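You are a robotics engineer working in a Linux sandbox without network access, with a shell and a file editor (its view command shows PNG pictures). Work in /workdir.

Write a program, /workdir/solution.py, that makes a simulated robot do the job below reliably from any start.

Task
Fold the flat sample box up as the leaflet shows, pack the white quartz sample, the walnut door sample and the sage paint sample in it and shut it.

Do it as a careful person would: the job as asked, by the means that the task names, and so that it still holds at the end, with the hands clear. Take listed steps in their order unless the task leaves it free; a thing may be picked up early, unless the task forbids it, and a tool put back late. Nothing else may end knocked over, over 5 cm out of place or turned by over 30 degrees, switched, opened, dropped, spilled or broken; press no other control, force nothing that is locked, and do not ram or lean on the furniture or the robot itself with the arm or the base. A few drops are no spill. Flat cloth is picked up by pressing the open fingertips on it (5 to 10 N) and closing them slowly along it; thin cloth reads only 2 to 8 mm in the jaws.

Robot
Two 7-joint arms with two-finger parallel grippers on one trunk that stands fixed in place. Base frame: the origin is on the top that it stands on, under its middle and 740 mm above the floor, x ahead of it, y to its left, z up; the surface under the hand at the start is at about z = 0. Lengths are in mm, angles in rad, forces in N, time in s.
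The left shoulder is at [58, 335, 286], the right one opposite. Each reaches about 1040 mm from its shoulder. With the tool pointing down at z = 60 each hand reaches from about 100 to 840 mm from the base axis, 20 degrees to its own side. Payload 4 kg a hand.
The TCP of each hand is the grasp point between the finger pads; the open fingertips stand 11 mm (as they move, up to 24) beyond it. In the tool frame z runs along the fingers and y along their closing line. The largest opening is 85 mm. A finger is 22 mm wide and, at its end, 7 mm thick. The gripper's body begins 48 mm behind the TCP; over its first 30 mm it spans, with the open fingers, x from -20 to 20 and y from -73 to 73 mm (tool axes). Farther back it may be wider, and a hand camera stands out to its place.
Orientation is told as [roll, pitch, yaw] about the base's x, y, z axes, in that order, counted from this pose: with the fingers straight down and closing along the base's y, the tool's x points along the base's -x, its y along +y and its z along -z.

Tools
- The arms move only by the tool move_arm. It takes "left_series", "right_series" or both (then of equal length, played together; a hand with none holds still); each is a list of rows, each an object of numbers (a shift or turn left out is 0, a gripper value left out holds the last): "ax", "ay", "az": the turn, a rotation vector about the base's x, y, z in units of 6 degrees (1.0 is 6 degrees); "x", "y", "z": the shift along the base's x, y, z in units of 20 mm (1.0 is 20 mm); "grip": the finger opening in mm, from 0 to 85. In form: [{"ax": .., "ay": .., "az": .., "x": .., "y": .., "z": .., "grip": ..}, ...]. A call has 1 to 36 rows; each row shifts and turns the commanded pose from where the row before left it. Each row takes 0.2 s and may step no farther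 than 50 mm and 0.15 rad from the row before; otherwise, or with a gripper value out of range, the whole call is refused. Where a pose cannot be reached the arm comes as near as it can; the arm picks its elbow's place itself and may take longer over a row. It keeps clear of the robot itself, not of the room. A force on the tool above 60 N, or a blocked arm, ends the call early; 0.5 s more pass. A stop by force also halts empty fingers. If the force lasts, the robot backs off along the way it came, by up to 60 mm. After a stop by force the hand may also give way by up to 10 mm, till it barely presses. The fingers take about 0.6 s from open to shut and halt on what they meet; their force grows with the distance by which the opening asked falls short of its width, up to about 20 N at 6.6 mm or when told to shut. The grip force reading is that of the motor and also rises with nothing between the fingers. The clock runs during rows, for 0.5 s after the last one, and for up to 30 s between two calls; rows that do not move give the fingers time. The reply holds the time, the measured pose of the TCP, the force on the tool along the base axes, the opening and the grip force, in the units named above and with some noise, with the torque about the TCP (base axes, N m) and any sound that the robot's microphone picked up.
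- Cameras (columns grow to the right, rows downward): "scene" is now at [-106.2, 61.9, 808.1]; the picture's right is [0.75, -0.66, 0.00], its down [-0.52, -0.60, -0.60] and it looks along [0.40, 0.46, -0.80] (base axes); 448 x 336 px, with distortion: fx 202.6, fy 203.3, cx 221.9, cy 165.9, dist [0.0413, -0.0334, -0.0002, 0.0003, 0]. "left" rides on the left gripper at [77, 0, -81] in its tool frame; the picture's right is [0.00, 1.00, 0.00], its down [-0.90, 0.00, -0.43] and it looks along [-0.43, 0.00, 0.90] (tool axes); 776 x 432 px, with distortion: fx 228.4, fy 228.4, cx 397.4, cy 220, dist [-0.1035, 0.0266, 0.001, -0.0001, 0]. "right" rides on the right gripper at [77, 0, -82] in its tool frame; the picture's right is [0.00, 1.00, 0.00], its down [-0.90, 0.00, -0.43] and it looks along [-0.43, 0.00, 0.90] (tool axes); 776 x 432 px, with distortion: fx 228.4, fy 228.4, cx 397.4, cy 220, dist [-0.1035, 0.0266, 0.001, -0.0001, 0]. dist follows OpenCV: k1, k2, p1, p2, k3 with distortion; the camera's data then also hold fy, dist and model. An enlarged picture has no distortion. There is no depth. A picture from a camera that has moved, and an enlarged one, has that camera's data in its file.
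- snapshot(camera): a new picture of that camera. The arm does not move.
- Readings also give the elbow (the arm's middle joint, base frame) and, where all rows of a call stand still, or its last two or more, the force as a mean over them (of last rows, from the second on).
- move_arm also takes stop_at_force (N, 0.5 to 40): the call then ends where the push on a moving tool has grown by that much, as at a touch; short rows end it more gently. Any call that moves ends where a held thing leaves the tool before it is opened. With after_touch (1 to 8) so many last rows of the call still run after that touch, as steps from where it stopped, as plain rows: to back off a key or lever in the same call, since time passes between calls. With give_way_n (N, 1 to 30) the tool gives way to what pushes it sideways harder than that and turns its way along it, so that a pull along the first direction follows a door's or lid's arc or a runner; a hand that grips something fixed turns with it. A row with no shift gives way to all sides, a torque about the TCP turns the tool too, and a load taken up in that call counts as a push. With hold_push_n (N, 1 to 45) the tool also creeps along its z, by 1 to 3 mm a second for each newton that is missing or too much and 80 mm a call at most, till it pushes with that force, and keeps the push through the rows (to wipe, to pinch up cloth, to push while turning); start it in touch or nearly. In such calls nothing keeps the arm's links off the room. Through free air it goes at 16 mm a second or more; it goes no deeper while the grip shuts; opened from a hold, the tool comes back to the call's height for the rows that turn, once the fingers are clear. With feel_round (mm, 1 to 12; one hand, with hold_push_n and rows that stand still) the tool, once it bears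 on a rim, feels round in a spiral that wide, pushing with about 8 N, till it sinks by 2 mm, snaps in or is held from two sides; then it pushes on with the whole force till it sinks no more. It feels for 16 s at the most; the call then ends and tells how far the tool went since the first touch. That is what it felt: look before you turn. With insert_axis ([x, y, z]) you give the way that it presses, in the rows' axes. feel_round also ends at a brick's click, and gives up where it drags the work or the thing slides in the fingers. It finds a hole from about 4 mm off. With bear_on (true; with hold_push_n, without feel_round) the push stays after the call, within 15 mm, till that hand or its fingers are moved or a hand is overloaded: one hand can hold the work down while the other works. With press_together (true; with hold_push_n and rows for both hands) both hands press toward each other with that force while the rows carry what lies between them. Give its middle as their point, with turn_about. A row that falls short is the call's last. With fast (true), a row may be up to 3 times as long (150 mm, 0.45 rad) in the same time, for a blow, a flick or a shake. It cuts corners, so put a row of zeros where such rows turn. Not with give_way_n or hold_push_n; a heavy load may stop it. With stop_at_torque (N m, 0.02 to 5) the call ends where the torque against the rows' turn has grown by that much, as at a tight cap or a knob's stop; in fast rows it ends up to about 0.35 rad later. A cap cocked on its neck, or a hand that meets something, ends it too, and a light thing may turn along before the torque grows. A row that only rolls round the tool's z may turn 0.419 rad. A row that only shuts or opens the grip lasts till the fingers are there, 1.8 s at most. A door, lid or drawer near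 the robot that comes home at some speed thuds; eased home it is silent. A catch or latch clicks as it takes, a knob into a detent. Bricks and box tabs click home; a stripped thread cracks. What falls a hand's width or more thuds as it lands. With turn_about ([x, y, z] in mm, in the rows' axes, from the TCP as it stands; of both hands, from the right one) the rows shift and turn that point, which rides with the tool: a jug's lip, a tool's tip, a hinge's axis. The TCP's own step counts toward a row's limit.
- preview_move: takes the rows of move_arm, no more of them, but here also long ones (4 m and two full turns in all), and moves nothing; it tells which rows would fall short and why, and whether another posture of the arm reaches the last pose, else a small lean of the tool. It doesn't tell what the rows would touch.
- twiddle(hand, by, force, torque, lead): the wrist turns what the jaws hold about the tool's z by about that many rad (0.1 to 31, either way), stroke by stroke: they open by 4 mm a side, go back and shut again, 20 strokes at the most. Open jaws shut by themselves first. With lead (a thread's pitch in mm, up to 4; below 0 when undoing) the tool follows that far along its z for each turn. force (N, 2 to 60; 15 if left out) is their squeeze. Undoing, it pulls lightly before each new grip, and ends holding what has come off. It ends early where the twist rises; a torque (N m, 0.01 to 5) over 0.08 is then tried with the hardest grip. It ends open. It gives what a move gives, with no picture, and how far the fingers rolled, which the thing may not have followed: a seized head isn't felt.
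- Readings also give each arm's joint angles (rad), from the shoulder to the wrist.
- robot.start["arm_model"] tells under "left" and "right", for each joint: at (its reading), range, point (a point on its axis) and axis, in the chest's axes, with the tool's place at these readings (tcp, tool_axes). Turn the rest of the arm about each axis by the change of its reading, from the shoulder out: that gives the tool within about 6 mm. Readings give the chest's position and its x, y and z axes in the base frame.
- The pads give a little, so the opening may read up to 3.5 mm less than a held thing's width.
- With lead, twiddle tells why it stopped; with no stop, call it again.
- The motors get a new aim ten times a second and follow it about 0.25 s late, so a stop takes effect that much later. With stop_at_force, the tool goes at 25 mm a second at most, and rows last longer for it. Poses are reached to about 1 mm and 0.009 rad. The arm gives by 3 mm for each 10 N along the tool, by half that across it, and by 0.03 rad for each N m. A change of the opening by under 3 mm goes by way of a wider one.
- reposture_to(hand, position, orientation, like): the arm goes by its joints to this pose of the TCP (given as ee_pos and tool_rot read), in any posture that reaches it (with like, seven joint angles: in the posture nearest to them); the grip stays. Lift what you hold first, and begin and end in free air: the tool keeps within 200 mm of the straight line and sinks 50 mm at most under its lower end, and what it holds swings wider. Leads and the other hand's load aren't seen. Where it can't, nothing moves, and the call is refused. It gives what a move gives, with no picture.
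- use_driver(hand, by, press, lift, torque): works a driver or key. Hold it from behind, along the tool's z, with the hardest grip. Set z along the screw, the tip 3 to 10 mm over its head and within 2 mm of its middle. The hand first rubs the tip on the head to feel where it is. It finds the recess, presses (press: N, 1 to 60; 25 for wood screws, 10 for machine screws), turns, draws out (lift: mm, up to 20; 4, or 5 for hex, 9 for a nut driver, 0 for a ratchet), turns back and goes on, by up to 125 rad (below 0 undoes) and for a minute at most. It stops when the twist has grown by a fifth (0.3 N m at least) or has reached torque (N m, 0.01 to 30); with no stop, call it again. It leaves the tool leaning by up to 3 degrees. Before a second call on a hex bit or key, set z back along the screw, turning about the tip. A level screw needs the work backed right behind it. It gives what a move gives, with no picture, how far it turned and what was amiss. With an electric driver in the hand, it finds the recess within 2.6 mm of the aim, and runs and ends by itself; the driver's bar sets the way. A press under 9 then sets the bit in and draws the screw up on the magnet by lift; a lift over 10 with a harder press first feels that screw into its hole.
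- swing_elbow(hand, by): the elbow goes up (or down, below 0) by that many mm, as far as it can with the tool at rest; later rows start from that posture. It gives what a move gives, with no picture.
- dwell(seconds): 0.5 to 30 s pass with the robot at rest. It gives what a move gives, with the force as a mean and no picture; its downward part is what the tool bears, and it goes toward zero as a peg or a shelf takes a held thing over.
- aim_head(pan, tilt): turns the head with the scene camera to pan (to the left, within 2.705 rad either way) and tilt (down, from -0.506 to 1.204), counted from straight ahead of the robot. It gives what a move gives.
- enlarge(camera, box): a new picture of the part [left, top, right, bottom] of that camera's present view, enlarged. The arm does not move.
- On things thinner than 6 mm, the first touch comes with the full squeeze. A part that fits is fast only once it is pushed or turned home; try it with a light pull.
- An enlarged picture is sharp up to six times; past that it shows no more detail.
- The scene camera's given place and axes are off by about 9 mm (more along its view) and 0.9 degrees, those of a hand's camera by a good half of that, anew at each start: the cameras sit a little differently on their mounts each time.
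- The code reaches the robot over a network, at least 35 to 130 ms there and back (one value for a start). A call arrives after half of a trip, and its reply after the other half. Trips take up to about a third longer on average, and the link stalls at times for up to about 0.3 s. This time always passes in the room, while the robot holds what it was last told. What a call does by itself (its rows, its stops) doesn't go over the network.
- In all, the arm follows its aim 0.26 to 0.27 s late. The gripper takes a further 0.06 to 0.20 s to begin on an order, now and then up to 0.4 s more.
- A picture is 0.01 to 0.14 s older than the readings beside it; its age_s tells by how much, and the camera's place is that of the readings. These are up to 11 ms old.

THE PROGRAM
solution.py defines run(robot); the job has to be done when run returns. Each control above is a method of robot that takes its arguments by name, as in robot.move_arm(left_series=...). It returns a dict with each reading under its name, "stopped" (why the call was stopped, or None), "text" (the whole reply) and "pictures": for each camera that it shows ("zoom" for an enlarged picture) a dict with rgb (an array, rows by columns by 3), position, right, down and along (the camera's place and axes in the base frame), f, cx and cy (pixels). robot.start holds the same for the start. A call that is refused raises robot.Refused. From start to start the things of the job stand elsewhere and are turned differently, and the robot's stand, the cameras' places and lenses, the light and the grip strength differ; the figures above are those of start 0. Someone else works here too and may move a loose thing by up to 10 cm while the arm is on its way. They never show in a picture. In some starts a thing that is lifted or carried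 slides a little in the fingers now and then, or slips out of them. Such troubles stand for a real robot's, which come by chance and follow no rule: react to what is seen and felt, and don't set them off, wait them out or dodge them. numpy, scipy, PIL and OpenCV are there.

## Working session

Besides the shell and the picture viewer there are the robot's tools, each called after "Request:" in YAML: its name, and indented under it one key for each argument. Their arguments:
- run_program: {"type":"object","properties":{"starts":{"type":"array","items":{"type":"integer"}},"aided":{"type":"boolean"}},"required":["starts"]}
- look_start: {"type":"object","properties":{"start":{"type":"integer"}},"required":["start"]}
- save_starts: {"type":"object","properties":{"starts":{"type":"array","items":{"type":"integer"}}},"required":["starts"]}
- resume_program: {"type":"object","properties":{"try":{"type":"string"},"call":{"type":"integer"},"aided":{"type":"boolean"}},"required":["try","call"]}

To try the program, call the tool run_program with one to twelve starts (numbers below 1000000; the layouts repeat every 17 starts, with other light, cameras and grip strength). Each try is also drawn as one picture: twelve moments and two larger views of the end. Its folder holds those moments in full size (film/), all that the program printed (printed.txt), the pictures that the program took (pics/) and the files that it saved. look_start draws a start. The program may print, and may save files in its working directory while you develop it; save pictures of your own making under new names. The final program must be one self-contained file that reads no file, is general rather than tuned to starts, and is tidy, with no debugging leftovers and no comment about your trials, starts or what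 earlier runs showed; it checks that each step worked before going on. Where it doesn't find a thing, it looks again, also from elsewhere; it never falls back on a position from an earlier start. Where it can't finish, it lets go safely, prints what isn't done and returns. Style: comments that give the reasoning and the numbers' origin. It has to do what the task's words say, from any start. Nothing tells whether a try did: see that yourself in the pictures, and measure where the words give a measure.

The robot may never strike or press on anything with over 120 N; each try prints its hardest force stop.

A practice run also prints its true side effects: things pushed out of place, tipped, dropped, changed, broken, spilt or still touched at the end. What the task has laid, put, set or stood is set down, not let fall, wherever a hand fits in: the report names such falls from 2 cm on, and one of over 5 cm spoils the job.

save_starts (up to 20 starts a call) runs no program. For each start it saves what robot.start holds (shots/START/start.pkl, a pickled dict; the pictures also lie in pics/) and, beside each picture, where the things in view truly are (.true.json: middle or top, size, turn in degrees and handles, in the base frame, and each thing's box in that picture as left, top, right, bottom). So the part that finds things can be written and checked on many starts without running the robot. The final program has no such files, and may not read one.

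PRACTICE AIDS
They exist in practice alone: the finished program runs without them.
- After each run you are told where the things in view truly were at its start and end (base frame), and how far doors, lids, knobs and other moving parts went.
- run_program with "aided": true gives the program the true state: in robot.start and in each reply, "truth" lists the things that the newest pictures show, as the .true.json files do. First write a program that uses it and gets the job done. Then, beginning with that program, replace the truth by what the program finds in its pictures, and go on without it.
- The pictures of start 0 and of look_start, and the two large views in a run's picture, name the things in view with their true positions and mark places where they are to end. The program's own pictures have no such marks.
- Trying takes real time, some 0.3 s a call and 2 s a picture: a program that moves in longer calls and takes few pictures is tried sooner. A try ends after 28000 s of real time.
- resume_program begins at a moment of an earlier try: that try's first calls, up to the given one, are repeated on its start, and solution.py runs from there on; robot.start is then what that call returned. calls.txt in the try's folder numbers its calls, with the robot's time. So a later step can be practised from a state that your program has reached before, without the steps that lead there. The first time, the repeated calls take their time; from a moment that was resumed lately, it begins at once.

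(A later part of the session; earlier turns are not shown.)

```bash
cd /workdir; sed -n 281,367p dev/src/55_view.py; cat dev/watch.py; ls -la runs/063_start34 runs/063_start34/pics runs/063_start39 runs/063_start45
```

```text
        return score

    def agreement(self, views, reach=0.8):
        """For each contour point in sight: its prism, whether the table is behind it, and how
        much of an edge the picture has within `reach` mm of it."""
        frames, found = self.frames(), []
        for view in views:
            contours = view.contours(self.prisms, frames)
            strength = view.edge_profiles(view.likeness(self.kind), contours, reach)[1].max(1)
            found.append((contours[0], contours[3], np.clip(strength, 0, 1)))
        return [np.concatenate(column) for column in zip(*found)]

    def tally(self, views, reach):
        """At how many points the pictures show its outline against the table, and at how many not."""
        _, bare, strength = self.agreement(views, reach)
        return (strength[bare] > 0.45).sum(), (strength[bare] <= 0.45).sum()

    def borne_out(self, views, reach=0.8):
        hits, misses = self.tally(views, reach)
        return hits / (hits + misses + 4)

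    def turn_to_fit(self, views, options):
        """Takes that one of a row of hinge settings which the pictures bear out best; tells by how
        many contour points it beats those that are not its near neighbours in the row.

        Where the pictures hardly tell them apart, it keeps near its present setting.
        """
        scores, changes = [], []
        for angles in options:
            _, bare, strength = self.changed(angles=angles).agreement(views, 1.8)
            scores.append(np.where(bare, 1.5 * (strength - 0.5), strength - 0.35).sum())
            changes.append(max(abs(angle - self.angles.get(name, 0)) for name, angle in angles.items()))
        best = int(np.argmax(scores - np.minimum(np.square(changes) / 36, 6)))
        self.angles.update(options[best])
        return scores[best] - np.max(scores, where=np.abs(np.arange(len(scores)) - best) > 3, initial=-99)

    def fit(self, views, doubts, reaches, cameras=(), skipped=()):
        """Moves the thing, and turns its hinges, till its contours lie on the pictures' edges.

        `doubts` says how far the place (mm) and each hinge (degrees) may be off. The mounts of
        `cameras` are corrected along with it. Tells how far each of these may then be off.
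        """
        hinges = [name for name in doubts if name != "place"]
        spread = np.r_[doubts["place"] * np.array([1, 1, 0.3]), [doubts[name] for name in hinges],
                       np.tile([6, 6, 6, 0.012, 0.012, 0.012], len(cameras))]
        mounts = {view.camera: view.mount for view in views}
        moved = np.concatenate([np.zeros(3 + len(hinges))] + [mounts[camera] for camera in cameras])
        for reach in reaches:
            J, offset, error = (np.concatenate(column) for column in zip(*(
                self.equations(view, reach, hinges, cameras, skipped) for view in views)))
            change = np.zeros(len(spread))
            for _ in range(4):
                # Neighbouring points err together, so each counts for a fifth.
                weight = 0.2 / error ** 2 / (1 + ((offset - J @ change) / np.maximum(error * 2, reach / 3)) ** 4)
                known = J.T @ (J * weight[:, None]) + np.diag(spread ** -2)
                change = np.linalg.solve(known, J.T @ (weight * offset) - moved / spread ** 2)
            moved += change
            self.place = self.place + change[:3]
            for name, by in zip(hinges, change[3:]):
                self.angles[name] = self.angles.get(name, 0.0) + by
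            for camera, by in zip(cameras, change[3 + len(hinges):].reshape(-1, 6)):
                mounts[camera] += by
        left = np.sqrt(np.diag(np.linalg.inv(known)))
        return dict(zip(hinges, left[3:]), place=np.linalg.norm(left[:3] * [1, 1, 2]) / 1.5)

    def equations(self, view, reach, hinges, cameras, skipped):
        """How each contour point moves across its edge with each unknown, how far it should, and
        how well that is known."""
        frames = self.frames()
        contours = view.contours(self.prisms, frames)
        offset, strength = view.find_edges(view.likeness(self.kind), contours, reach)
        keep = (strength > 0.45) & ~np.isin(contours[0], skipped)
        part, point, across, bare = (a[keep] for a in contours)

        def turning(axis, centre):
            return (np.cross(axis, point - centre) * across).sum(1)

        columns = [across[:, 0], across[:, 1], np.radians(turning(UP, self.place * [1, 1, 0]))]
        for name in hinges:
            R, t = (a[PANEL_NUMBER[name]] for a in frames)
            centre, _, axis = crease(name)
            columns.append(np.radians(turning(R @ axis, R @ centre + t)) * np.isin(part, riding_on(name)))
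        for camera in cameras:
            columns += [-(across @ axis) * (camera == view.camera) for axis in view.axes.T]
            columns += [-turning(axis, view.origin) * (camera == view.camera) for axis in view.axes.T]
        pixel = np.linalg.norm(point - view.origin, axis=1) / view.focal[0]
        return np.column_stack(columns), offset[keep], np.hypot(np.where(bare, 0.35, 1.4), 0.35 * pixel)

# ---- dev only: logs the true state beside what the program believes
import time, pickle, traceback
np.set_printoptions(suppress=True, precision=1, linewidth=200)
LOG = open('log.txt', 'w')
def log(*a):
    print(*a, file=LOG); LOG.flush()
I = lambda v: ','.join(f'{int(round(x))}' for x in v)
SHORT = lambda n: ''.join(w[0] for w in n.replace('lid flap','f l a p').split()) if ' ' in n else n
TRUTH = {}; LAST = {}; NOW = [0]
def take_truth(r):
    NOW[0] = r.get('time_s', NOW[0])
    for t in r.get('truth') or []: TRUTH[t['name'].replace('flat sample box ', '')] = t
def true_place(n='flat sample box'):
    b = TRUTH[n]; return np.array([*b['centre'][:2], b['yaw']-90.*(n == 'flat sample box')])
def true_angles():
    return {n: t['now'] for n, t in TRUTH.items() if 'now' in t}
def changed():
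    if 'flat sample box' not in TRUTH: return ''
    now = {SHORT(n): f'{a:.0f}' for n, a in sorted(true_angles().items())}
    now['box'] = f"{I(true_place())}t{TRUTH['flat sample box']['tilt']}"
    now.update({n[:2].upper(): I(true_place(n)) + f"z{TRUTH[n]['centre'][2]:.0f}" for n in BERTHS if n in TRUTH})
    out = ' '.join(f'{n}={a}' for n, a in now.items() if LAST.get(n, '0') != a and (a != '-0' or n in LAST and LAST[n] not in ('0', '-0'))); LAST.update(now); return out
def note(self, tag, hand):
    if tag in ('let go', 'released'): return
    h = self.hands; R, t = placed(self.seen.place); P, rot = h.pose(hand)
    log(f"{NOW[0]:5.0f} {tag} {hand[0]} tip={I(R.T@(P+tip_reach(h.width(hand))*rot[:,2]-t))} e={I(R.T@(P-h.aim[hand][0]))} F={I(R.T@h.force(hand))} w={h.width(hand):.0f} oF={I(R.T@h.force(OTHER[hand]))}", changed())
def trace(self, *a):
    more = []; e = self.seen
    if a[0] == 'look':
        ta = true_angles()
        if 'flat sample box' in TRUTH:
            d = inside(true_place(), e.place); d[2] = wrap(d[2])
            more = ['err', d, ' '.join(f'{SHORT(n)}{e.angles.get(n, 0) - v:+.0f}' for n, v in ta.items() if abs(e.angles.get(n, 0) - v) > 3.5), changed()]
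        else: more = [I(e.place), ' '.join(f'{SHORT(n)}{v:.0f}' for n, v in e.angles.items() if abs(LAST.get(n, 0) - v) > 3)]; LAST.update(e.angles)
    if a[0] in ('sample', 'laid', 'missing', 'TROUBLE'): more = [changed()]
    if a[0] == '==': more = [f'call {CALLS[0]} cpu {time.process_time():.0f}']
    log(f'{NOW[0]:5.0f}', *[np.round(x, 1) if isinstance(x, (float, np.ndarray)) else x for x in a], *more)
    if a[0] == 'TROUBLE': note(self, 'trouble', 'left'); note(self, 'trouble', 'right')
    if a[0] in ('==', 'TROUBLE'): keep(tag=a[0], state=state_of(self))
Job.note, Job.trace = note, trace
def state_of(job):
    e = job.seen
    return dict(mounts=e.mounts, greys=e.greys, edges=e.room.edges, furniture=e.room.furniture.items, leaflet=e.leaflet.place, place=e.place, angles=e.angles, loose=e.loose, packed=e.packed, heights=e.heights,
                todo=job.todo, holder=job.holder, clicks=job.hands.clicks, grip=job.hands.grip, reply={**job.hands.reply, 'pictures': {}}, call=CALLS[0], start={**job.hands.robot.start, 'pictures': {}})
def keep(**more):
    with open('data.pkl', 'ab') as f: pickle.dump(dict(truth=dict(TRUTH), time=NOW[0], **more), f)
CALLS = [0]
def call(self, control, _inner=Hands.call, **k):
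    r = _inner(self, control, **k); take_truth(r); CALLS[0] += 1
    for l in r['text'].split('\n'):
        if l.startswith('heard') or 'stopped in' in l and 'stop_at_force' not in k or 'blocked' in l or 'limit' in l: log('      HEARD', f"{NOW[0]:.0f}", l[:130])
    return r
Hands.call = call
def view(self, camera, reply=None, _inner=Eyes.view):
    reply = reply or self.hands.call('snapshot', camera=camera); p = reply['pictures'][camera]
    keep(tag='view', camera=camera, reply={**reply, 'pictures': {camera: {**p, 'rgb': cv2.imencode('.png', p['rgb'])[1]}}}, hands={**self.hands.reply, 'pictures': {}},
         prior=self.box and dict(place=self.place, angles=self.angles, loose=self.loose, packed=self.packed, heights=self.heights))
    return _inner(self, camera, reply)
Eyes.view = view
def run(robot, _inner=run):
    take_truth(robot.start)
    try: _inner(robot)
    except Exception: log(traceback.format_exc()); raise
    robot.dwell(seconds=3)
    for c in HANDS: take_truth(robot.snapshot(camera=c))
    log('END', NOW[0], changed())
runs/063_start34:
total 2920
drwxr-xr-x  4 agent agent    4096 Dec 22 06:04 .
drwxr-xr-x 87 agent agent    4096 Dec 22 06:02 ..
-rw-r--r--  1 agent agent     102 Jan  1  1970 calls.txt
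-rw-r--r--  1 agent agent 1726704 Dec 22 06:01 data.pkl
drwxr-xr-x  2 agent agent    4096 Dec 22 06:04 film
-rw-r--r--  1 agent agent 1074398 Jan  1  1970 film.png
-rw-r--r--  1 agent agent       0 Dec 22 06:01 log.txt
drwxr-xr-x  2 agent agent    4096 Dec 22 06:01 pics
-rw-r--r--  1 agent agent       0 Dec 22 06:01 printed.txt
-rw-r--r--  1 agent agent  160012 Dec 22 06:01 solution.py

runs/063_start34/pics:
total 1604
drwxr-xr-x 2 agent agent   4096 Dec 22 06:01 .
drwxr-xr-x 4 agent agent   4096 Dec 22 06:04 ..
-rw-r--r-- 1 agent agent    270 Jan  1  1970 000_left.json
-rw-r--r-- 1 agent agent 430744 Jan  1  1970 000_left.png
-rw-r--r-- 1 agent agent    267 Jan  1  1970 000_right.json
-rw-r--r-- 1 agent agent 412548 Jan  1  1970 000_right.png
-rw-r--r-- 1 agent agent    270 Jan  1  1970 000_scene.json
-rw-r--r-- 1 agent agent 188031 Jan  1  1970 000_scene.png
-rw-r--r-- 1 agent agent    275 Jan  1  1970 002_scene.json
-rw-r--r-- 1 agent agent 188374 Jan  1  1970 002_scene.png
-rw-r--r-- 1 agent agent    274 Jan  1  1970 004_scene.json
-rw-r--r-- 1 agent agent 186646 Jan  1  1970 004_scene.png
-rw-r--r-- 1 agent agent    269 Jan  1  1970 006_scene.json
-rw-r--r-- 1 agent agent 195703 Jan  1  1970 006_scene.png

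runs/063_start39:
total 2884
drwxr-xr-x  4 agent agent    4096 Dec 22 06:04 .
drwxr-xr-x 87 agent agent    4096 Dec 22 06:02 ..
-rw-r--r--  1 agent agent     102 Jan  1  1970 calls.txt
-rw-r--r--  1 agent agent 1708347 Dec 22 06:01 data.pkl
drwxr-xr-x  2 agent agent    4096 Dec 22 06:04 film
-rw-r--r--  1 agent agent 1055724 Jan  1  1970 film.png
-rw-r--r--  1 agent agent       0 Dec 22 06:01 log.txt
drwxr-xr-x  2 agent agent    4096 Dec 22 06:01 pics
-rw-r--r--  1 agent agent       0 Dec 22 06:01 printed.txt
-rw-r--r--  1 agent agent  160012 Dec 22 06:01 solution.py

runs/063_start45:
total 2928
drwxr-xr-x  4 agent agent    4096 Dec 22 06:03 .
drwxr-xr-x 87 agent agent    4096 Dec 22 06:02 ..
-rw-r--r--  1 agent agent     102 Jan  1  1970 calls.txt
-rw-r--r--  1 agent agent 1721748 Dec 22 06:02 data.pkl
drwxr-xr-x  2 agent agent    4096 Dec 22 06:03 film
-rw-r--r--  1 agent agent 1087668 Jan  1  1970 film.png
-rw-r--r--  1 agent agent       0 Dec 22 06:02 log.txt
drwxr-xr-x  2 agent agent    4096 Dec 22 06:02 pics
-rw-r--r--  1 agent agent       0 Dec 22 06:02 printed.txt
-rw-r--r--  1 agent agent  160012 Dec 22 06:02 solution.py
```

```bash
cd /workdir; cat /sys/fs/cgroup/memory.events /sys/fs/cgroup/memory.max /sys/fs/cgroup/memory.peak 2>&1; free -m; dmesg 2>/dev/null | grep -i -E "oom|kill" | tail; ps aux | head -20; nproc; sed -n 330,700p dev/src/65_crew.py
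```

```text
cat: /sys/fs/cgroup/memory.events: No such file or directory
cat: /sys/fs/cgroup/memory.max: No such file or directory
cat: /sys/fs/cgroup/memory.peak: No such file or directory
               total        used        free      shared  buff/cache   available
Mem:            3987         358        3471          13         390        3628
Swap:              0           0           0
USER       PID %CPU %MEM    VSZ   RSS TTY      STAT START   TIME COMMAND
root         1  0.2  0.3  69480 14412 ?        S<Ll Dec21   1:52 /process_api --firecracker-init --addr 0.0.0.0:2024 --max-ws-buffer-size 32768 --block-local-connections --log-vsock-port 5002 --control-vsock-port 5001 --listen-vsock-port 2024 --tcp-readiness-only --auth-required
root         2  0.0  0.0      0     0 ?        S    Dec21   0:00 [kthreadd]
root         3  0.0  0.0      0     0 ?        S    Dec21   0:00 [pool_workqueue_release]
root         4  0.0  0.0      0     0 ?        I<   Dec21   0:00 [kworker/R-rcu_gp]
root         5  0.0  0.0      0     0 ?        I<   Dec21   0:00 [kworker/R-sync_wq]
root         6  0.0  0.0      0     0 ?        I<   Dec21   0:00 [kworker/R-kvfree_rcu_reclaim]
root         7  0.0  0.0      0     0 ?        I<   Dec21   0:00 [kworker/R-slub_flushwq]
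root         8  0.0  0.0      0     0 ?        I<   Dec21   0:00 [kworker/R-netns]
root        10  0.0  0.0      0     0 ?        I<   Dec21   0:00 [kworker/0:0H-events_highpri]
root        13  0.0  0.0      0     0 ?        I<   Dec21   0:00 [kworker/R-mm_percpu_wq]
root        14  0.0  0.0      0     0 ?        S    Dec21   0:00 [ksoftirqd/0]
root        15  0.0  0.0      0     0 ?        I    Dec21   0:03 [rcu_preempt]
root        16  0.0  0.0      0     0 ?        S    Dec21   0:00 [rcu_exp_par_gp_kthread_worker/0]
root        17  0.0  0.0      0     0 ?        S    Dec21   0:00 [rcu_exp_gp_kthread_worker]
root        18  0.0  0.0      0     0 ?        S    Dec21   0:00 [migration/0]
root        19  0.0  0.0      0     0 ?        I<   Dec21   0:00 [kworker/R-vmap_drain]
root        20  0.0  0.0      0     0 ?        I<   Dec21   0:00 [kworker/R-vmap_drain_helpers]
root        21  0.0  0.0      0     0 ?        S    Dec21   0:00 [cpuhp/0]
root        22  0.0  0.0      0     0 ?        S    Dec21   0:00 [cpuhp/1]
2
            raise OutOfReach("the arms cannot get at it")
        self.go_to(hand, work[0], step.work.opening[way, 0])
        self.look_at_box(hand)
        return hand, step.work.choices[way]

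    def come_down(self, hand, P, R=None):
        """Goes down to a pose, ready to stop at anything that has been put in the way."""
        why = self.hands.move(hand, P, R, step=5.0, stop_at_force=6.0)
        if why and self.hands.pose(hand)[0][2] > P[2] + 5:
            raise Moved(f"the {hand} hand was stopped on its way down: {why}")

    def press(self, hand, ways, way):
        P, R, _ = ways.path(way, self.seen.place)
        self.hands.must_move(hand, P[0], R[0], step=30.0)
        self.come_down(hand, P[1] + UP)
        self.holder = hand
        self.hold_down()

    def hold_down(self, sideways=np.zeros(3)):
        force = self.hands.bear_down(self.holder, HOLD_FORCE, 8, sideways, bear_on=True)
        self.note("bear", self.holder)
        if force < 14:
            raise Trouble("the holding hand does not bear on the box")

    # ---- sliding the box

    def shift_box(self, steps, shunned):
        """Slides the box to where the first of these steps, and more if possible, can be done."""
        self.let_go()
        seen = self.seen
        slides = Slides(seen.room, self.arms, seen.angles, seen.place, Solids(map(sample_solid, seen.loose.values())))
        for index in itertools.islice(slides.best_for(steps, shunned, self.rng), 12):
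            path = rest = slides.path(index)
            for _ in range(4):
                grip = len(rest) > 1 and self.plan_grip(rest)
                rest = rest[len(grip[-1]) - 4:] if grip else rest
            self.trace("slide", path[0], path[-1], len(path), len(rest))
            if len(rest) == 1:
                break
        else:
            raise Trouble("there is no place on the table where the arms can get at it")
        self.clear(on_places(slides.points, path), path[-1])
        while len(path) > 1:
            path = path[self.slide(path, slides.points):]

    def plan_grip(self, path):
        """The grip on a standing wall that takes the box farthest along the path, or None."""
        angles, room = self.seen.angles, self.seen.room.solids
        turned, shift = placed(path)
        raised = raised_solids(angles).moved(turned[0], shift[0])
        found = []
        for wall, hand in itertools.product(standing_walls(angles), HANDS):
            ways = jaw_ways(wall, grip_lines(wall, angles), (0, -45, 45),
                            raised_solids(angles, without=ROLL if wall in ROLL else [wall]))
            arm = self.arms[hand]
            rated = ways.rate(arm, path[0], room, raised, MARGIN)
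            numbers, swivels, scores, _ = (a[spread(len(a), 24)] for a in rated)
            if not len(numbers):
                continue
            starts = np.vstack([arm.postures(*(a[0] for a in ways.path(n, path[0])[:2]), swivel)
                                for n, swivel in zip(numbers, swivels)])
            numbers, scores = np.repeat(numbers, 2), np.repeat(scores, 2)
            P = np.einsum("kij,nj->nki", turned, ways.P[numbers, -1]) + shift
            R = turned @ ways.R[numbers, -1][:, None]
            down = P[:, :1] + np.array([54.0, 36.0, 18.0])[:, None] * UP
            q, kept = arm.follow(starts, np.concatenate([down, P], 1),
                                 np.concatenate([R[:, :1]] * 3 + [R], 1))
            free = (posture_room(arm, q, 48.0, room, working=True) > MARGIN) & kept
            passed = np.cumprod(free & (arm.joint_room(q) > JOINT_MARGIN), 1).sum(1) - 4
            for i in np.flatnonzero((passed > 0) & (arm.joint_room(starts) > JOINT_MARGIN)):
                worth = (6 * passed[i] + 40 * (passed[i] == len(path) - 1) + scores[i] / 2
                         - 4 * np.abs(starts[i] - self.hands.joints(hand)).max())
                found.append((worth, hand, ways, numbers[i], starts[i], q[i, :passed[i] + 4]))
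        return max(found, key=lambda grip: grip[0])[1:] if found else None

    def slide(self, path, points):
        """Takes the box along as much of the path as one grip allows; tells how many places."""
        grip = self.plan_grip(path)
        if not grip:
            raise Trouble("no hand can take the box by a wall")
        hand, ways, way, posture, q = grip
        path = path[:len(q) - 3]
        self.make_way(OTHER[hand], self.arms[hand].spheres(q[::2], 48.0))
        self.keep_off(OTHER[hand], on_places(points, path[::3]))
        self.go_to(hand, posture, ways.opening[way, 0])
        self.look_at_box(hand)
        P, R, opening = ways.path(way, self.seen.place)
        self.hands.must_move(hand, P[0], R[0], opening[0], step=20.0)
        self.come_down(hand, P[1])
        self.hands.must_move(hand, P[2], R[2], 0)
        self.hands.wait(hand, 3)
        self.note("gripped", hand)
        if self.hands.width(hand) < 0.8:
            raise Trouble("the jaws missed the wall")
        turned, shift = placed(path)
        P, R = turned @ ways.P[way, -1] + shift, turned @ ways.R[way, -1]
        self.hands.must_move(hand, P, R, 0)
        self.note("slid", hand)
        self.seen.box.place = path[-1]
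        self.hands.set_grip(hand, 40)
        self.hands.must_move(hand, P[-1] + (HOVER - 20) * UP, step=25.0)
        self.look(hand, [options for side in SIDES if self.seen.angles.get(side + " side", 0) > 102
                         for options in outcomes("crease", side + " side", self.seen.angles)])
        if misplacement(self.seen.place, path[-1]) > 20:
            raise Moved("the box has slipped in the jaws")
        return len(path) - 1

    # ---- carrying samples

    def clear(self, points, place):
        """Carries aside the samples that lie near these points, which the box is going to pass."""
        points = points.reshape(-1, 3)
        for name, spot in list(self.seen.loose.items()):
            if Solids([sample_solid(spot)]).distance(points * [1, 1, 0]).min() < 22:
                self.put_aside(name, points, place)

    def put_aside(self, name, points, place):
        """Puts a sample down on a free spot, well away from the box's coming place if there is
        room for that."""
        room, here = self.seen.room, self.seen.loose[name]
        spots = lattice(np.zeros(3), (900, 900, 0), (25, 25, 1))
        points = np.vstack([points, on_places(box_points(self.seen.angles), self.seen.place)])
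        apart = spatial.cKDTree(points[:, :2]).query(spots[:, :2])[0]
        # A sample reaches 55 mm from its middle, and the open jaws do about as far.
        spare = np.min([room.on_table(spots) - 45, room.solids.distance(spots + 10 * UP) - 70,
                        self.seen.sample_solids(name).distance(spots) - 60, apart - 62], 0)
        worth = (np.minimum(apart, 160) - np.linalg.norm(spots[:, :2] - here[:2], axis=1) / 8
                 + np.minimum(np.linalg.norm(spots[:, :2] - place[:2], axis=1), 520) / 2
                 + 6 * np.minimum(spare, 22))
        goals = []
        for hand in self.takers(name):
            span = np.linalg.norm((spots - self.arms[hand].shoulder)[:, :2], axis=1)
            left = np.flatnonzero((spare > 0) & (span > 280) & (span < 690))
            while len(left):
                best = left[np.argmax(worth[left])]
                goals.append((worth[best], hand, spots[best, :2]))
                left = left[np.linalg.norm(spots[left] - spots[best], axis=1) > 70]
        goals = sorted(goals, key=lambda goal: -goal[0])
        for some in (goals[:6], goals[6:24]):
            for low, (_, hand, spot), turned in itertools.product((True, False), some, (0, 90)):
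                if self.carry(name, hand, np.array([*spot, here[2] + turned]), 0.0, low):
                    return
        raise OutOfReach(f"there is no place to put the {name} aside")

    def in_box(self, spot):
        return np.abs(inside(self.seen.place, spot)[:2]).max() < FLOOR_Y

    def opening_for(self, name, spot):
        """The jaws pass a sample by 12 mm a side, or by 4.5 mm where room is scarce."""
        flanks = on_places(rectangle(TIP_HALF[0], SAMPLE_HALF[1]) + SAMPLE_HALF[2] * UP, spot)
        room = (self.seen.sample_solids(name) + self.box_solids()).distance(flanks).min()
        return 57.0 if room < 26 or self.in_box(spot) else 72.0

    def grasps(self, name, hand, spot, floor):
        """The ways for a hand to hold a sample on this spot: {(lean, flip): (score, swivel)}."""
        box = self.box_solids()
        ways = grasp_ways(spot, floor, self.opening_for(name, spot), self.seen.sample_solids(name) + box)
        numbers, swivels, scores, _ = ways.rate(self.arms[hand], np.zeros(3), self.seen.room.solids,
                                                box, MARGIN)
        return {ways.choices[n]: (score, swivel)
                for n, swivel, score in reversed(list(zip(numbers, swivels, scores)))}

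    def takers(self, name):
        """The hands that can take a sample up, the better one first."""
        found = {hand: self.grasps(name, hand, self.seen.loose[name], self.seen.heights[name]) for hand in HANDS}
        return sorted((hand for hand in HANDS if found[hand]),
                      key=lambda hand: max(found[hand].values()), reverse=True)

    def carry_line(self, name, goal, floor, via):
        """Places and heights of a sample on its way: low, but over whatever lies between."""
        start = self.seen.samples[name]
        corners = np.array([start[:2], via, goal[:2]])
        gone = np.r_[0, np.cumsum(np.linalg.norm(np.diff(corners, axis=0), axis=1) + 1)]
        t = np.linspace(0, 1, int(np.hypot(gone[-1], 2 * (goal - start)[2]) / 15) + 3)
        line = np.column_stack([*(np.interp(t, gone / gone[-1], c) for c in corners.T),
                                start[2] + t * (goal - start)[2]])
        body = on_places(np.array(list(itertools.product((-52, -26, 0, 26, 52), (-36, 0, 36), [0]))), line)
        around = self.obstacles(name) + self.box_solids()
        levels = np.array([16.0, 34.0, OVER_WALLS])
        free = np.array([np.minimum(around.distance(body + z * UP),
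                                    around.distance(body + (z + 25) * UP)).min(1) > 11 for z in levels])
        if not free[-1].all() or self.seen.room.on_table(line).min() < 30:
            return None
        heights = ndimage.maximum_filter1d(levels[free.argmax(0)], 5, mode="nearest")
        return np.vstack([line[0], line, line[-1]]), np.r_[self.seen.heights[name], heights, floor]

    def plan_carry(self, name, hand, goal, floor, low):
        """A grasp that suits both ends, the goal's turn for it, the postures and the way between.

        A low way goes through one point on the table. Else the arm travels, as it does empty.
        """
        arm, room, box = self.arms[hand], self.seen.room.solids, self.box_solids()
        start, lying_on = self.seen.loose[name], self.seen.heights[name]
        least = start[2] + wrap(goal[2] - start[2], 180)
        takes, options = self.grasps(name, hand, start, lying_on), []
        for yaw in (least, least - 180 * np.sign(least - start[2] + 1e-6)):
            end = np.array([*goal[:2], yaw])
            puts = self.grasps(name, hand, end, floor)
            options += [(takes[grasp][0] + puts[grasp][0] - abs(yaw - start[2]) / 20, grasp, end,
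                         takes[grasp][1], puts[grasp][1]) for grasp in takes if grasp in puts]
        options = sorted(options, key=lambda option: -option[0])[:8]
        if not low:
            for _, grasp, end, *swivels in options:
                found = [self.posture_for(hand, (*grasp_poses([spot] * 2, [HIGH, z], *grasp), [56.0] * 2),
                                          swivel, room)
                         for spot, z, swivel in zip((start, end), (lying_on, floor), swivels)]
                if all(found):
                    return grasp, end, found[0][0], np.vstack([f[1] for f in found]), found[1][0]
            return None
        ring = np.vstack([(turn(UP, np.arange(0, 360, 30.0)) @ EX)[:, :2] * r for r in (170, 260)])
        vias = np.vstack([(start + goal)[:2] / 2, goal[:2] + ring, start[:2] + ring])
        vias = vias[np.argsort(np.linalg.norm(vias - start[:2], axis=1)
                               + np.linalg.norm(vias - goal[:2], axis=1))]
        routes, tries = {}, 0
        for i, (_, grasp, end, swivel, _) in itertools.product(range(len(vias)), options):
            if (i, end[2]) not in routes:
                routes[i, end[2]] = self.carry_line(name, end, floor, vias[i])
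            if routes[i, end[2]] and tries < 12:
                line, heights = routes[i, end[2]]
                P, R = grasp_poses([start, *line, end], [HOVER, *heights, HOVER], *grasp)
                balls = hand_spheres(P, R, 56.0)
                if (arm.elbow(P, R, swivel)[2].min() > MARGIN
                        and (box.distance(balls) - HAND_RADII)[:, FINGER_SPHERES:].min() > -3
                        and (room.distance(balls) - HAND_RADII).min() > MARGIN):
                    found, tries = self.posture_for(hand, (P, R, 56.0), swivel, room), tries + 1
                    if found:
                        return grasp, end, *found, (line[1:-1], heights[1:-1])
        return None

    def carry(self, name, hand, goal, floor, low):
        """Takes a sample to `goal` on a floor of that height; False if this hand cannot."""
        plan = self.plan_carry(name, hand, goal, floor, low)
        if not plan:
            return False
        grasp, end, posture, swept, between = plan
        hands, seen = self.hands, self.seen
        self.let_go()
        self.make_way(OTHER[hand], swept[::2])
        self.go_to(hand, posture, self.opening_for(name, seen.loose[name]))
        spot = self.take_up(name, hand, grasp)
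        try:
            if low:
                line, heights = between
                hands.must_move(hand, *grasp_poses([spot, *line[1:]], heights, *grasp), step=18.0)
            else:
                hands.must_move(hand, *grasp_poses([spot], [HIGH], *grasp), step=25.0)
                seen.loose[name] = end
                try:
                    self.go_to(hand, between, None, load=60.0)
                except NoRoute:
                    self.set_down(name, hand, grasp, spot, seen.heights[name])
                    return False
            self.set_down(name, hand, grasp, end, floor)
        except Trouble:
            seen.loose[name] = np.r_[hands.pose(hand)[0][:2], end[2]]
            seen.heights[name] = CARD * self.in_box(seen.loose[name])
            raise
        return True

    def take_up(self, name, hand, grasp):
        """Shuts the jaws on a sample, and tells where it lay. As it may be moved at the last
        moment, the hand looks at it once more from just above its top."""
        hands, seen = self.hands, self.seen
        for first in (True, False):
            before = seen.loose[name]
            if not seen.follow_sample(name, [seen.view(hand)]) and first:
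                self.missing.add(name)
                raise Moved(f"the {name} is not where it was")
            spot = seen.loose[name]
            self.trace("sample", first, spot - before)
            if misplacement(spot, before) > 12:
                raise Moved(f"the {name} has been moved")
            (P,), (R,) = grasp_poses([spot], [seen.heights[name] + 26], *grasp)
            hands.must_move(hand, P, R, step=18.0)
        self.missing.add(name)  # till it is set down
        self.come_down(hand, P - 26 * UP)
        hands.set_grip(hand, 0)
        self.note("grasped", hand)
        if not self.holds_sample(hand):
            raise Moved(f"the jaws did not shut on the {name}")
        self.carrier = hand
        return spot

    def holds_sample(self, hand):
        return abs(self.hands.width(hand) - (2 * SAMPLE_HALF[1] - 1)) < 4

    def set_down(self, name, hand, grasp, spot, floor):
        """Lowers a sample till it stands on the floor, lets go, and looks where it lies.

        Room is scarce in the box. So the hand first looks at the box and at the sample, which may
        have slid in the jaws; and if it then comes down on an edge, it tries a little farther on.
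        """
        hands, seen = self.hands, self.seen
        held, berth = spot, inside(seen.place, spot)
        for nudge in (0, 3, 6) if floor else (0,):
            if floor:
                hands.must_move(hand, *grasp_poses([held], [OVER_WALLS], *grasp), step=18.0)
                seen.loose[name], seen.heights[name] = held, OVER_WALLS
                view = seen.view(hand)
                seen.follow_box([view])
                seen.follow_sample(name, [view])
                slid = inside(held, seen.loose[name]) * EX
                self.trace("in hand", inside(held, seen.loose[name]))
                spot = outside(seen.place, berth + nudge * np.array([1, np.sign(round(berth[1] / 20)), 0]))
                held = outside(spot, -slid)
                hands.must_move(hand, *grasp_poses([held], [OVER_WALLS], *grasp), step=18.0)
            (P,), (R,) = grasp_poses([held], [floor], *grasp)
            why = hands.move(hand, P - 4 * UP, R, step=5.0, stop_at_force=4.0)
            self.note("down", hand)
            if not self.holds_sample(hand) or why and "left the tool" in why:
                raise Moved(f"the {name} has slipped out of the jaws")
            if hands.pose(hand)[0][2] < P[2] + 13:
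                break
        else:
            raise Trouble(f"the {name} does not get down to its place")
        seen.loose[name], seen.heights[name] = spot, floor
        hands.set_grip(hand, self.opening_for(name, spot))
        self.carrier = None
        hands.must_move(hand, P + HOVER * UP, step=25.0)
        view = seen.view(hand)
        if seen.follow_sample(name, [view]) or not seen.is_gone(name, view):
            self.missing.discard(name)
        self.trace("laid", inside(spot, seen.loose[name]), name in self.missing)
```

```bash
cd /workdir; cat dev/src/70_job.py; sed -n 268,282p dev/src/55_view.py; cat dev/lib.py
```

```text
# --------------------------------------------------------------------------- the job

CREASE_FORCE = 25.0
SEAT_FORCE = 30.0
LIFT_ANGLE = 50.0  # lifted this far, a panel stays up by 20 degrees


class Job(Crew):
    def __init__(self, robot):
        super().__init__(robot)
        self.todo = list(STEPS)
        self.tried = []  # the ways in which the present step has been tried
        self.shunned = []  # places of the box in which it was out of reach

    def stroke(self, hand, poses, **options):
        """Moves through poses given in the box's frame."""
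        self.hands.must_move(hand, *self.in_room(poses), **options)

    # ---- folding

    def lift_edge(self, name, hand, choice):
        """Gets a panel that lies flat off the table, by friction on its edge; tells how far it rose.

        The fingertips find the table and then the edge, press toward the crease and rise. The
        arm bends by a centimetre under that push, so each move is set by the force that it feels.
        """
        hands, edge = self.hands, lifting_stroke(name, *choice)
        length, force, turned = panel_length(name), edge_force(name), placed(self.seen.place)[0]
        out = turned @ edge.out
        self.stroke(hand, edge.poses([(length + 18, HOVER), (length + 18, 12)]), step=30.0)
        if not hands.shift(hand, -18 * UP, step=3.0, stop_at_force=3.0):
            raise Trouble("the fingertips did not find the table")
        hands.shift(hand, -7 * out, step=9.0)
        if not hands.shift(hand, -30 * out, step=3.0, stop_at_force=min(6.0, 0.7 * force)):
            return 0.0
        self.note("edge", hand)
        start = to = hands.pose(hand)[0]
        stride, wanted, risen, second = max(9.0, length / 11), -force * out + UP, 0.0, edge.opening
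        for _ in range(16):
            aim = hands.aim[hand][0]
            by = to - hands.pose(hand)[0] + hands.give(hand) @ (wanted + hands.force(hand))
            hands.must_move(hand, [aim + by / 2] + [aim + by] * 3)
            self.note("lift", hand)
            if second and (hands.pose(hand)[0] - start)[2] > 12:
                start, second = start + self.change_fingers(hand, edge, choice[1]), False
                force *= 0.7
                self.note("changed", hand)
            at, felt = hands.pose(hand)[0], hands.force(hand)
            height, inward = (at - start)[2], (start - at) @ out
            if height < 4 and inward > 12 or hands.force(self.holder)[2] < 10:
                raise Trouble("the box slides away under the holding hand")
            angle = np.arcsin(np.clip(height / length, 0, 0.9))
            radial = np.cos(angle) * out + np.sin(angle) * UP
            push = felt @ radial
            if height > 4 and (push < min(2, force / 4) or inward > 0.5 * length):
                break
            risen = np.degrees(angle)
            if risen > LIFT_ANGLE:
                break
            ahead = angle + (stride if height > 4 else 4 if push > 0.75 * force else 0) / length
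            to = at + length * (np.cos(ahead) * out + np.sin(ahead) * UP - radial)
            wanted = -force * radial + (push * radial - felt if height > 4 else 2 * UP)
        hands.must_move(hand, [at + 3 * radial, start + 16 * out + (height + 4) * UP], step=12.0)
        self.note("released", hand)
        return risen

    def change_fingers(self, hand, edge, lean):
        """Passes a lifted edge from the finger in front to the other; tells how the TCP shifted.

        The first finger has only its corner on the edge, which slips off as the long flap bows.
        The second is put a centimetre lower before it comes forward, so its side takes the edge.
        """
        turned, sign = placed(self.seen.place)[0], int(np.sign(lean))
        P, R = [self.hands.aim[hand][0]], [self.hands.aim[hand][1]]
        first, second = edge.corners[::sign] @ edge.R
        for corner, swing in ((first, turn(turned @ turn(UP, STRIDE_YAW * sign) @ edge.out, lean)),
                              (first, turn(UP, -STRIDE_YAW * sign)), (second, turn(UP, -3 * sign))):
            P.append(P[-1] + (np.eye(3) - swing) @ R[-1] @ corner)
            R.append(swing @ R[-1])
        self.hands.must_move(hand, P[1:] + P[-1:] * 2, np.array(R[1:] + R[-1:] * 2), angle=0.05)
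        return P[-1] - P[0]

    def fold_flat_panel(self, name, hand, choice):
        edge = EdgeStroke(name, *choice)
        length = panel_length(name)
        points = push_points(length, DEEPEST[kind_of(name)])
        # Leaning against the push to come, the holding hand adds its friction to the table's.
        self.hold_down(0.22 * self.hands.force(self.holder)[2] * placed(self.seen.place)[0] @ edge.out)
        # From 35 degrees a panel springs back to 14, and from there on it can be pushed up.
        if (self.seen.angles.get(name, 0) < 14
                and not any(self.lift_edge(name, hand, choice) > 35 + 9 * (name in ROLL) for _ in range(2))):
            raise Trouble("its edge slips off the fingertips")
        self.stroke(hand, edge.poses([(points[0][0], 12), points[0]]), step=15.0)
        self.stroke(hand, edge.poses(points), step=7.0)
        self.note("deepest", hand)
        if name == "lid flap":
            self.hands.wait(hand, 24)
            self.note("creased", hand)
        elif name not in ROLL:
            self.hands.bear_down(hand, CREASE_FORCE, 24)
            self.note("creased", hand)
        x, z = points[-1]
        self.stroke(hand, edge.poses([(x + 12, z + 30), (x + 30, HOVER + 30)] if x < 0 else
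                                     [(length, z - 15), (length + 10, HOVER + 10)]), step=20.0)

    def fold_ear(self, name, hand, choice):
        angles = self.seen.angles
        sweep = np.linspace(angles.get(name, 0) - 22, DEEPEST["ear"], 14)
        P, R, opening = ear_path(name, angles, sweep, *choice)
        self.stroke(hand, (P[:2], R[:2], opening[:2]), step=20.0)
        self.stroke(hand, (P[2:-1], R[2:-1], opening[2:-1]), step=12.0, stop_at_force=14.0)
        self.hands.wait(hand, 24)
        self.note("deepest", hand)
        P, R, opening = ear_path(name, angles, [120, 90], *choice)
        self.stroke(hand, (P[1:], R[1:], opening[1:]), step=20.0)

    def stand_side(self, name, hand, choice):
        P, R, opening = self.in_room(stand_path(name, *choice))
        self.hands.must_move(hand, P[:2], R[:2], 0, step=25.0)
        self.hands.must_move(hand, P[2], step=8.0)
        self.note("pushed", hand)
        self.hands.must_move(hand, P[3:], step=20.0)

    def pinch_and_lift(self, hand, poses, back):
        """The jaws come down, shut, lift, wait for the crease to set, and leave by the last poses."""
        hands = self.hands
        P, R, opening = self.in_room(poses)
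        hands.work(hand, P[:2], R[:2], opening[:2], step=20.0)
        hands.work(hand, P[2:3], R[2:3], opening[2:3])
        hands.wait(hand, 2)
        self.note("pinched", hand)
        hands.work(hand, P[3:-back], R[3:-back], opening[3:-back], step=10.0)
        hands.wait(hand, 20)
        self.note("raised", hand)
        hands.work(hand, P[-back:], R[-back:], opening[-back:], step=14.0)

    def lift_lid(self, name, hand, choice):
        self.pinch_and_lift(hand, lift_path(*choice), 2)

    def roll_front(self, name, hand, choice):
        hands = self.hands
        P, R, opening = self.in_room(jaw_poses(name, roll_lines(self.seen.angles), *choice))
        hands.work(hand, P[:2], R[:2], opening[:2], step=20.0)
        hands.work(hand, P[2:-3], R[2:-3], opening[2:-3], step=8.0, angle=0.07)
        self.note("rolled", hand)
        for _ in range(3):
            hands.work(hand, P[-3:-2], R[-3:-2], opening[-3:-2], step=8.0, angle=0.07)
            hands.settle(hand, P[-3])
            self.note("settled", hand)
            hands.work(hand, P[-2:-1] + (hands.aim[hand][0] - P[-3]) * UP, R[-2:-1], opening[-2:-1], step=4.0)
            hands.set_grip(hand, 0)
            hands.wait(hand, 12)
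            self.note("squeezed", hand)
            shut = hands.width(hand) < 13
            hands.set_grip(hand, 26)
            if shut:
                break
        hands.work(hand, P[-1:], R[-1:], opening[-1:], step=20.0)

    def seat_tabs(self, name, hand, choice):
        hands = self.hands
        P, R, _ = self.in_room(seat_path(*choice))
        hands.must_move(hand, [P[0], P[1] + 8 * UP], R[0], 0, step=20.0)
        hands.move(hand, P[1] - 3 * UP, step=3.0, stop_at_force=4.0)
        hands.bear_down(hand, SEAT_FORCE, 15)
        self.note("seated", hand)
        hands.must_move(hand, P[0], step=15.0)

    def stand_lid(self, name, hand, choice):
        edge = EdgeStroke(name, *choice)
        rise, back = upright_points(lid_slope(self.seen.angles))
        self.stroke(hand, edge.poses(rise[:2]), step=25.0)
        self.stroke(hand, edge.poses(rise[2:]), step=14.0)
        self.hands.wait(hand, 25)
        self.note("held", hand)
        self.stroke(hand, edge.poses(back), step=25.0)

    def shut_lid(self, name, hand, choice):
        hands = self.hands

        def poses(lines):
            return self.in_room(jaw_poses("back wall", lines, *choice))

        lines = shut_lines(lid_slope(self.seen.angles))
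        hands.work(hand, *poses(lines[:2]), step=25.0)
        for k in range(2, len(lines), 3):
            hands.work(hand, *poses(lines[k:k + 3]), step=14.0)
            self.note(f"lid {k}", hand)
            if np.linalg.norm(hands.force(hand)) > 8:
                raise Trouble("the lid is stuck")
        for slope, opening in ((TUCK_SLOPE, 65), (164, 59)):
            hands.work(hand, *poses([shut_line(slope, opening)] * 4))
            self.note(f"squeezed {opening}", hand)
            if not hands.glide(hand, *poses([shut_line(TUCKED_SLOPE, opening)]), step=2.5,
                               stop_at_force=5.0):
                break
        else:
            raise Trouble("its flap does not go in")
        self.note("lowered", hand)
        hands.glide(hand, *poses([shut_line(a, opening) for a in (175, SHUT_SLOPE)]), step=2.5,
                    stop_at_force=10.0)
        hands.wait(hand, 28)
        self.note("pressed", hand)
        hands.move(hand, hands.aim[hand][0] + np.outer([10, 90], UP), step=20.0)

    def pack(self, name):
        goal = outside(self.seen.place, BERTHS[name])
        carried = any(self.carry(name, hand, goal, CARD, low)
                      for low in (True, False) for hand in self.takers(name))
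        if not carried and not self.in_box(self.seen.loose[name]):
            raise OutOfReach("no hand can take it to the box")
        self.tried.append(None)

    # ---- step by step

    def coming_steps(self, count):
        """The next steps, each with the box as the one before leaves it."""
        angles, steps = self.seen.angles, []
        for kind, name in self.todo[:count]:
            steps.append(pack_step(name, angles, self.takers(name) or HANDS) if kind == "pack"
                         else make_step(kind, name, angles))
            angles = after(kind, name, angles)
        return steps

    def ease(self, step):
        score = step.score(self.arms, self.seen.place, self.seen.room, MARGIN)
        return -np.inf if score is None else score

    def attempt(self):
        """Tries the next step once, and slides the box to a better place first if need be."""
        seen, (step,) = self.seen, self.coming_steps(1)
        stuck = any(misplacement(seen.place, place) < 25 for place in self.shunned)
        self.trace("score", self.ease(step))
        if stuck or self.ease(step) < FAIR_SCORE - 8:
            if standing_walls(seen.angles):
                self.shift_box(self.coming_steps(9), self.shunned)
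            elif self.todo[1][0] == "crease" and (stuck or self.ease(make_step(*self.todo[1], seen.angles)) > self.ease(step)):
                self.todo[:2] = self.todo[1::-1]  # either side may come first, and gives a hold
            (step,) = self.coming_steps(1)
        kind, name = self.todo[0]
        if kind == "pack":
            return self.pack(name)
        step.work.cost += [8 * self.tried.count(choice) for choice in step.work.choices]
        for _, _, way, *_ in step.pairs(self.arms, seen.place, seen.room.solids)[:1]:
            low = step.work.balls[way].reshape(-1, 3)
            self.clear(on_places(np.vstack([low[low[:, 2] < 45], step.points]), seen.place), seen.place)
        hand, choice = self.take_places(step)
        self.trace("way", hand, choice)
        self.tried.append(choice)
        {"crease": self.fold_flat_panel, "ear": self.fold_ear, "stand": self.stand_side,
         "roll": self.roll_front, "seat": self.seat_tabs, "lift": self.lift_lid,
         "upright": self.stand_lid, "shut": self.shut_lid}[kind](name, hand, choice)
        seen.box.angles = after(kind, name, seen.angles)
        if kind == "seat" and self.hands.clicks >= 2:  # locked, the tray is square
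            seen.angles.update(dict.fromkeys(ROLL + EARS[::2] + [side + " side" for side in SIDES], 90))
            self.look(hand)
        else:
            self.look(hand, outcomes(kind, name, seen.angles))
        self.note("done", hand)

    def has_worked(self):
        """Whether the next step is done. The pictures give a fold to some 4 degrees, so one that
        more tries do not better may be that much less each time."""
        (kind, name), seen = self.todo[0], self.seen
        if not self.tried or name in self.missing:
            return False
        if kind != "pack":
            return shortfall(kind, name, seen.angles) < 4 * (len(self.tried) - 1) * (kind != "shut")
        spot = inside(seen.place, seen.loose[name])
        spot[2] = BERTHS[name][2] + wrap(spot[2] - BERTHS[name][2], 180)
        if misplacement(spot, BERTHS[name]) > 4 + 5 * len(self.tried):
            return False
        seen.packed[name] = spot
        del seen.loose[name]
        return True

    def finish_step(self):
        """Does the next step. After a mishap it looks what has come of it, and tries again."""
        self.tried, self.shunned, self.sought = [], [], set()
        patience, trouble = 4.0, None
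        while patience > 0:
            try:
                if trouble:
                    self.back_off()
                    if self.tried and self.todo[0][0] != "pack":
                        self.look(HANDS[0], outcomes(*self.todo[0], self.seen.angles))
                self.find_missing()
                if trouble and self.has_worked():
                    return
                trouble = None
                self.attempt()
                if self.has_worked():
                    return
                self.trace("falls short")
                patience -= 1
            except Trouble as error:
                self.trace("TROUBLE", error)
                trouble = error
                patience -= 0.4 if isinstance(error, Moved) else 0.6 if isinstance(error, OutOfReach) else 1
                self.shunned += [self.seen.place.copy()] * isinstance(error, OutOfReach)
        raise trouble or Trouble("it does not stay as it should")

    def fold_and_pack(self):
        self.survey()
        rolls = 0
        while self.todo:
            self.trace("==", *self.todo[0])
            self.finish_step()
            kind, name = self.todo.pop(0)
            rolls += kind == "roll"
            if kind == "seat" and self.hands.clicks < 2:
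                if rolls < 3:
                    self.todo[:0] = [("roll", name), ("seat", name)]
                else:
                    print("The front wall's two tabs were not heard to click home.")

    def back_off(self):
        """The hands set down what they carry, open a little and rise clear of the box."""
        hands, lid_moves = self.hands, bool(self.todo) and self.todo[0][0] in ("upright", "shut")
        for hand in sorted(HANDS, key=lambda h: h == self.holder):
            hands.aim[hand] = hands.pose(hand)
            if hand == self.carrier and self.holds_sample(hand):
                hands.shift(hand, -hands.pose(hand)[0][2] * UP, step=5.0, stop_at_force=4.0)
            if 1 < hands.width(hand) < 60:
                hands.set_grip(hand, hands.width(hand) + 12)
            P, R = hands.pose(hand)
            rise = (LID_REACH + 50 if lid_moves and hand != self.holder else HOVER) - (P + TIP * R[:, 2])[2]
            if hand == self.holder:
                self.let_go()
            elif rise > 5:
                hands.move(hand, P + rise * UP, step=15.0)
        self.carrier = None


def run(robot):
    job = Job(robot)
    try:
        job.fold_and_pack()
        print("The box is folded, packed and shut.")
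    except Trouble as trouble:
        print(f"Gave up: {trouble}. Not done: " + ", ".join(" ".join(step) for step in job.todo) + ".")
    try:
        job.back_off()
    except Trouble as trouble:
        print(f"The hands may not be clear of the box: {trouble}.")
            if len(pairs):
                values = probe(view, view.evidence(self.kind), (probes - t) @ R, places)
                total += values @ np.repeat([1, -1], len(pairs))
        return total

    def search(self, views, places, overhead=False):
        """Goes to the best of these places, which may be 20 mm and 6 degrees apart."""
        found = []
        for rough in best_apart(places, self.sweep(views, places, 13, overhead), 6):
            near = lattice(rough, (20, 20, 6), (5, 5, 1.5))
            scores = self.changed(rough).sweep(views, near, 6)
            found.append((scores.max(), near[scores.argmax()]))
        score, self.place = max(found, key=lambda pair: pair[0])
        return score

import os; os.environ['OMP_NUM_THREADS']=os.environ['OPENBLAS_NUM_THREADS']='1'
import glob, json, pickle, sys, time
G={}; exec(compile(''.join(open(f).read() for f in sorted(glob.glob('/workdir/dev/src/*.py')))+open('/workdir/dev/truthroom.py').read(),'all.py','exec'),G); globals().update(G)
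np.set_printoptions(suppress=True, precision=1, linewidth=200)
SHOTS=sorted(int(k.split('/')[-2]) for k in glob.glob('/workdir/shots/*/'))
def shot(k):
    s=pickle.load(open(f'/workdir/shots/{k}/start.pkl','rb')); T={}
    for f in glob.glob(f'/workdir/shots/{k}/pics/*.true.json'):
        for x in json.load(open(f))['things']: T[x['name']]=x
    return s,T
def sheet(tiles,cols,name='m'):
    h=max(t.shape[0] for t in tiles); w=max(t.shape[1] for t in tiles); W=np.zeros((h*((len(tiles)+cols-1)//cols),w*cols,3),np.uint8)
    for i,t in enumerate(tiles): W[i//cols*h:i//cols*h+t.shape[0], i%cols*w:i%cols*w+t.shape[1]]=t
    cv2.imwrite(f'/workdir/tmp/{name}.png',W[...,::-1])
def dots(im,view,P,c,s=1,r=0):
    for u,v in view.project(np.array(P,float).reshape(-1,3)): cv2.circle(im,(int(round((u+.5)*s-.5)),int(round((v+.5)*s-.5))),r,c,-1)
def load(run,k):
    out=[]
    with open(f'/workdir/runs/{run}_start{k}/data.pkl','rb') as f:
        while True:
            try: out.append(pickle.load(f))
            except Exception: break
    return out
class Stub: pass
def eyes_for(D):
    s=D[0]['reply']; h=Stub(); h.arms={x:Arm(s,x) for x in HANDS}; h.reply=s; h.robot=Stub(); h.robot.start=s; return Eyes(h)
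def view_of(e,d):
    r=dict(d['reply']); r['pictures']={c:{**p,'rgb':cv2.imdecode(p['rgb'],1)} for c,p in r['pictures'].items()}
    e.hands.reply=d['hands']; v=e.view(d['camera'],r); v.rgb=r['pictures'][d['camera']]['rgb']; return v
def tplace(T,name='flat sample box'):
    t=T[name]; return np.array([*t['centre'][:2],t['yaw']-90*(name=='flat sample box')],float)
def tangles(T): return {n:t['now'] for n,t in T.items() if 'now' in t}
def err(a,b,per=360): return np.r_[(a-b)[:2],wrap((a-b)[2],per)]
def overlay(v,thing,s=1,im=None):
    im=cv2.resize(v.rgb,None,fx=s,fy=s) if im is None else im
    part,point,across,bare=v.contours(thing.prisms,thing.frames())
    dots(im,v,point[bare],(255,0,0),s,1); dots(im,v,point[~bare],(0,0,255),s,1); return im
def surveyed(run,k,D=None):
    D=D or load(run,k); st=[d for d in D if d['tag']=='state'][0]; S=[d for d in D if d['tag']=='survey']; e=eyes_for(S); T=S[-1]['truth']
    for c in CAMERAS: e.mounts[c][:]=st['mounts'][c]
    e.leaflet=Thing(SHEET_PRISM,"paper",lambda _: {0: SHEET_FRAME},st['leaflet'],{}); e.box=Thing(BOX_PRISMS,"card",panel_frames,tplace(T),{})
    e.room=Room(LEAFLET_SOLIDS.moved(*placed(st['leaflet'])),st['edges']); e.greys=dict(st['greys'])
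    return e,S,T
```

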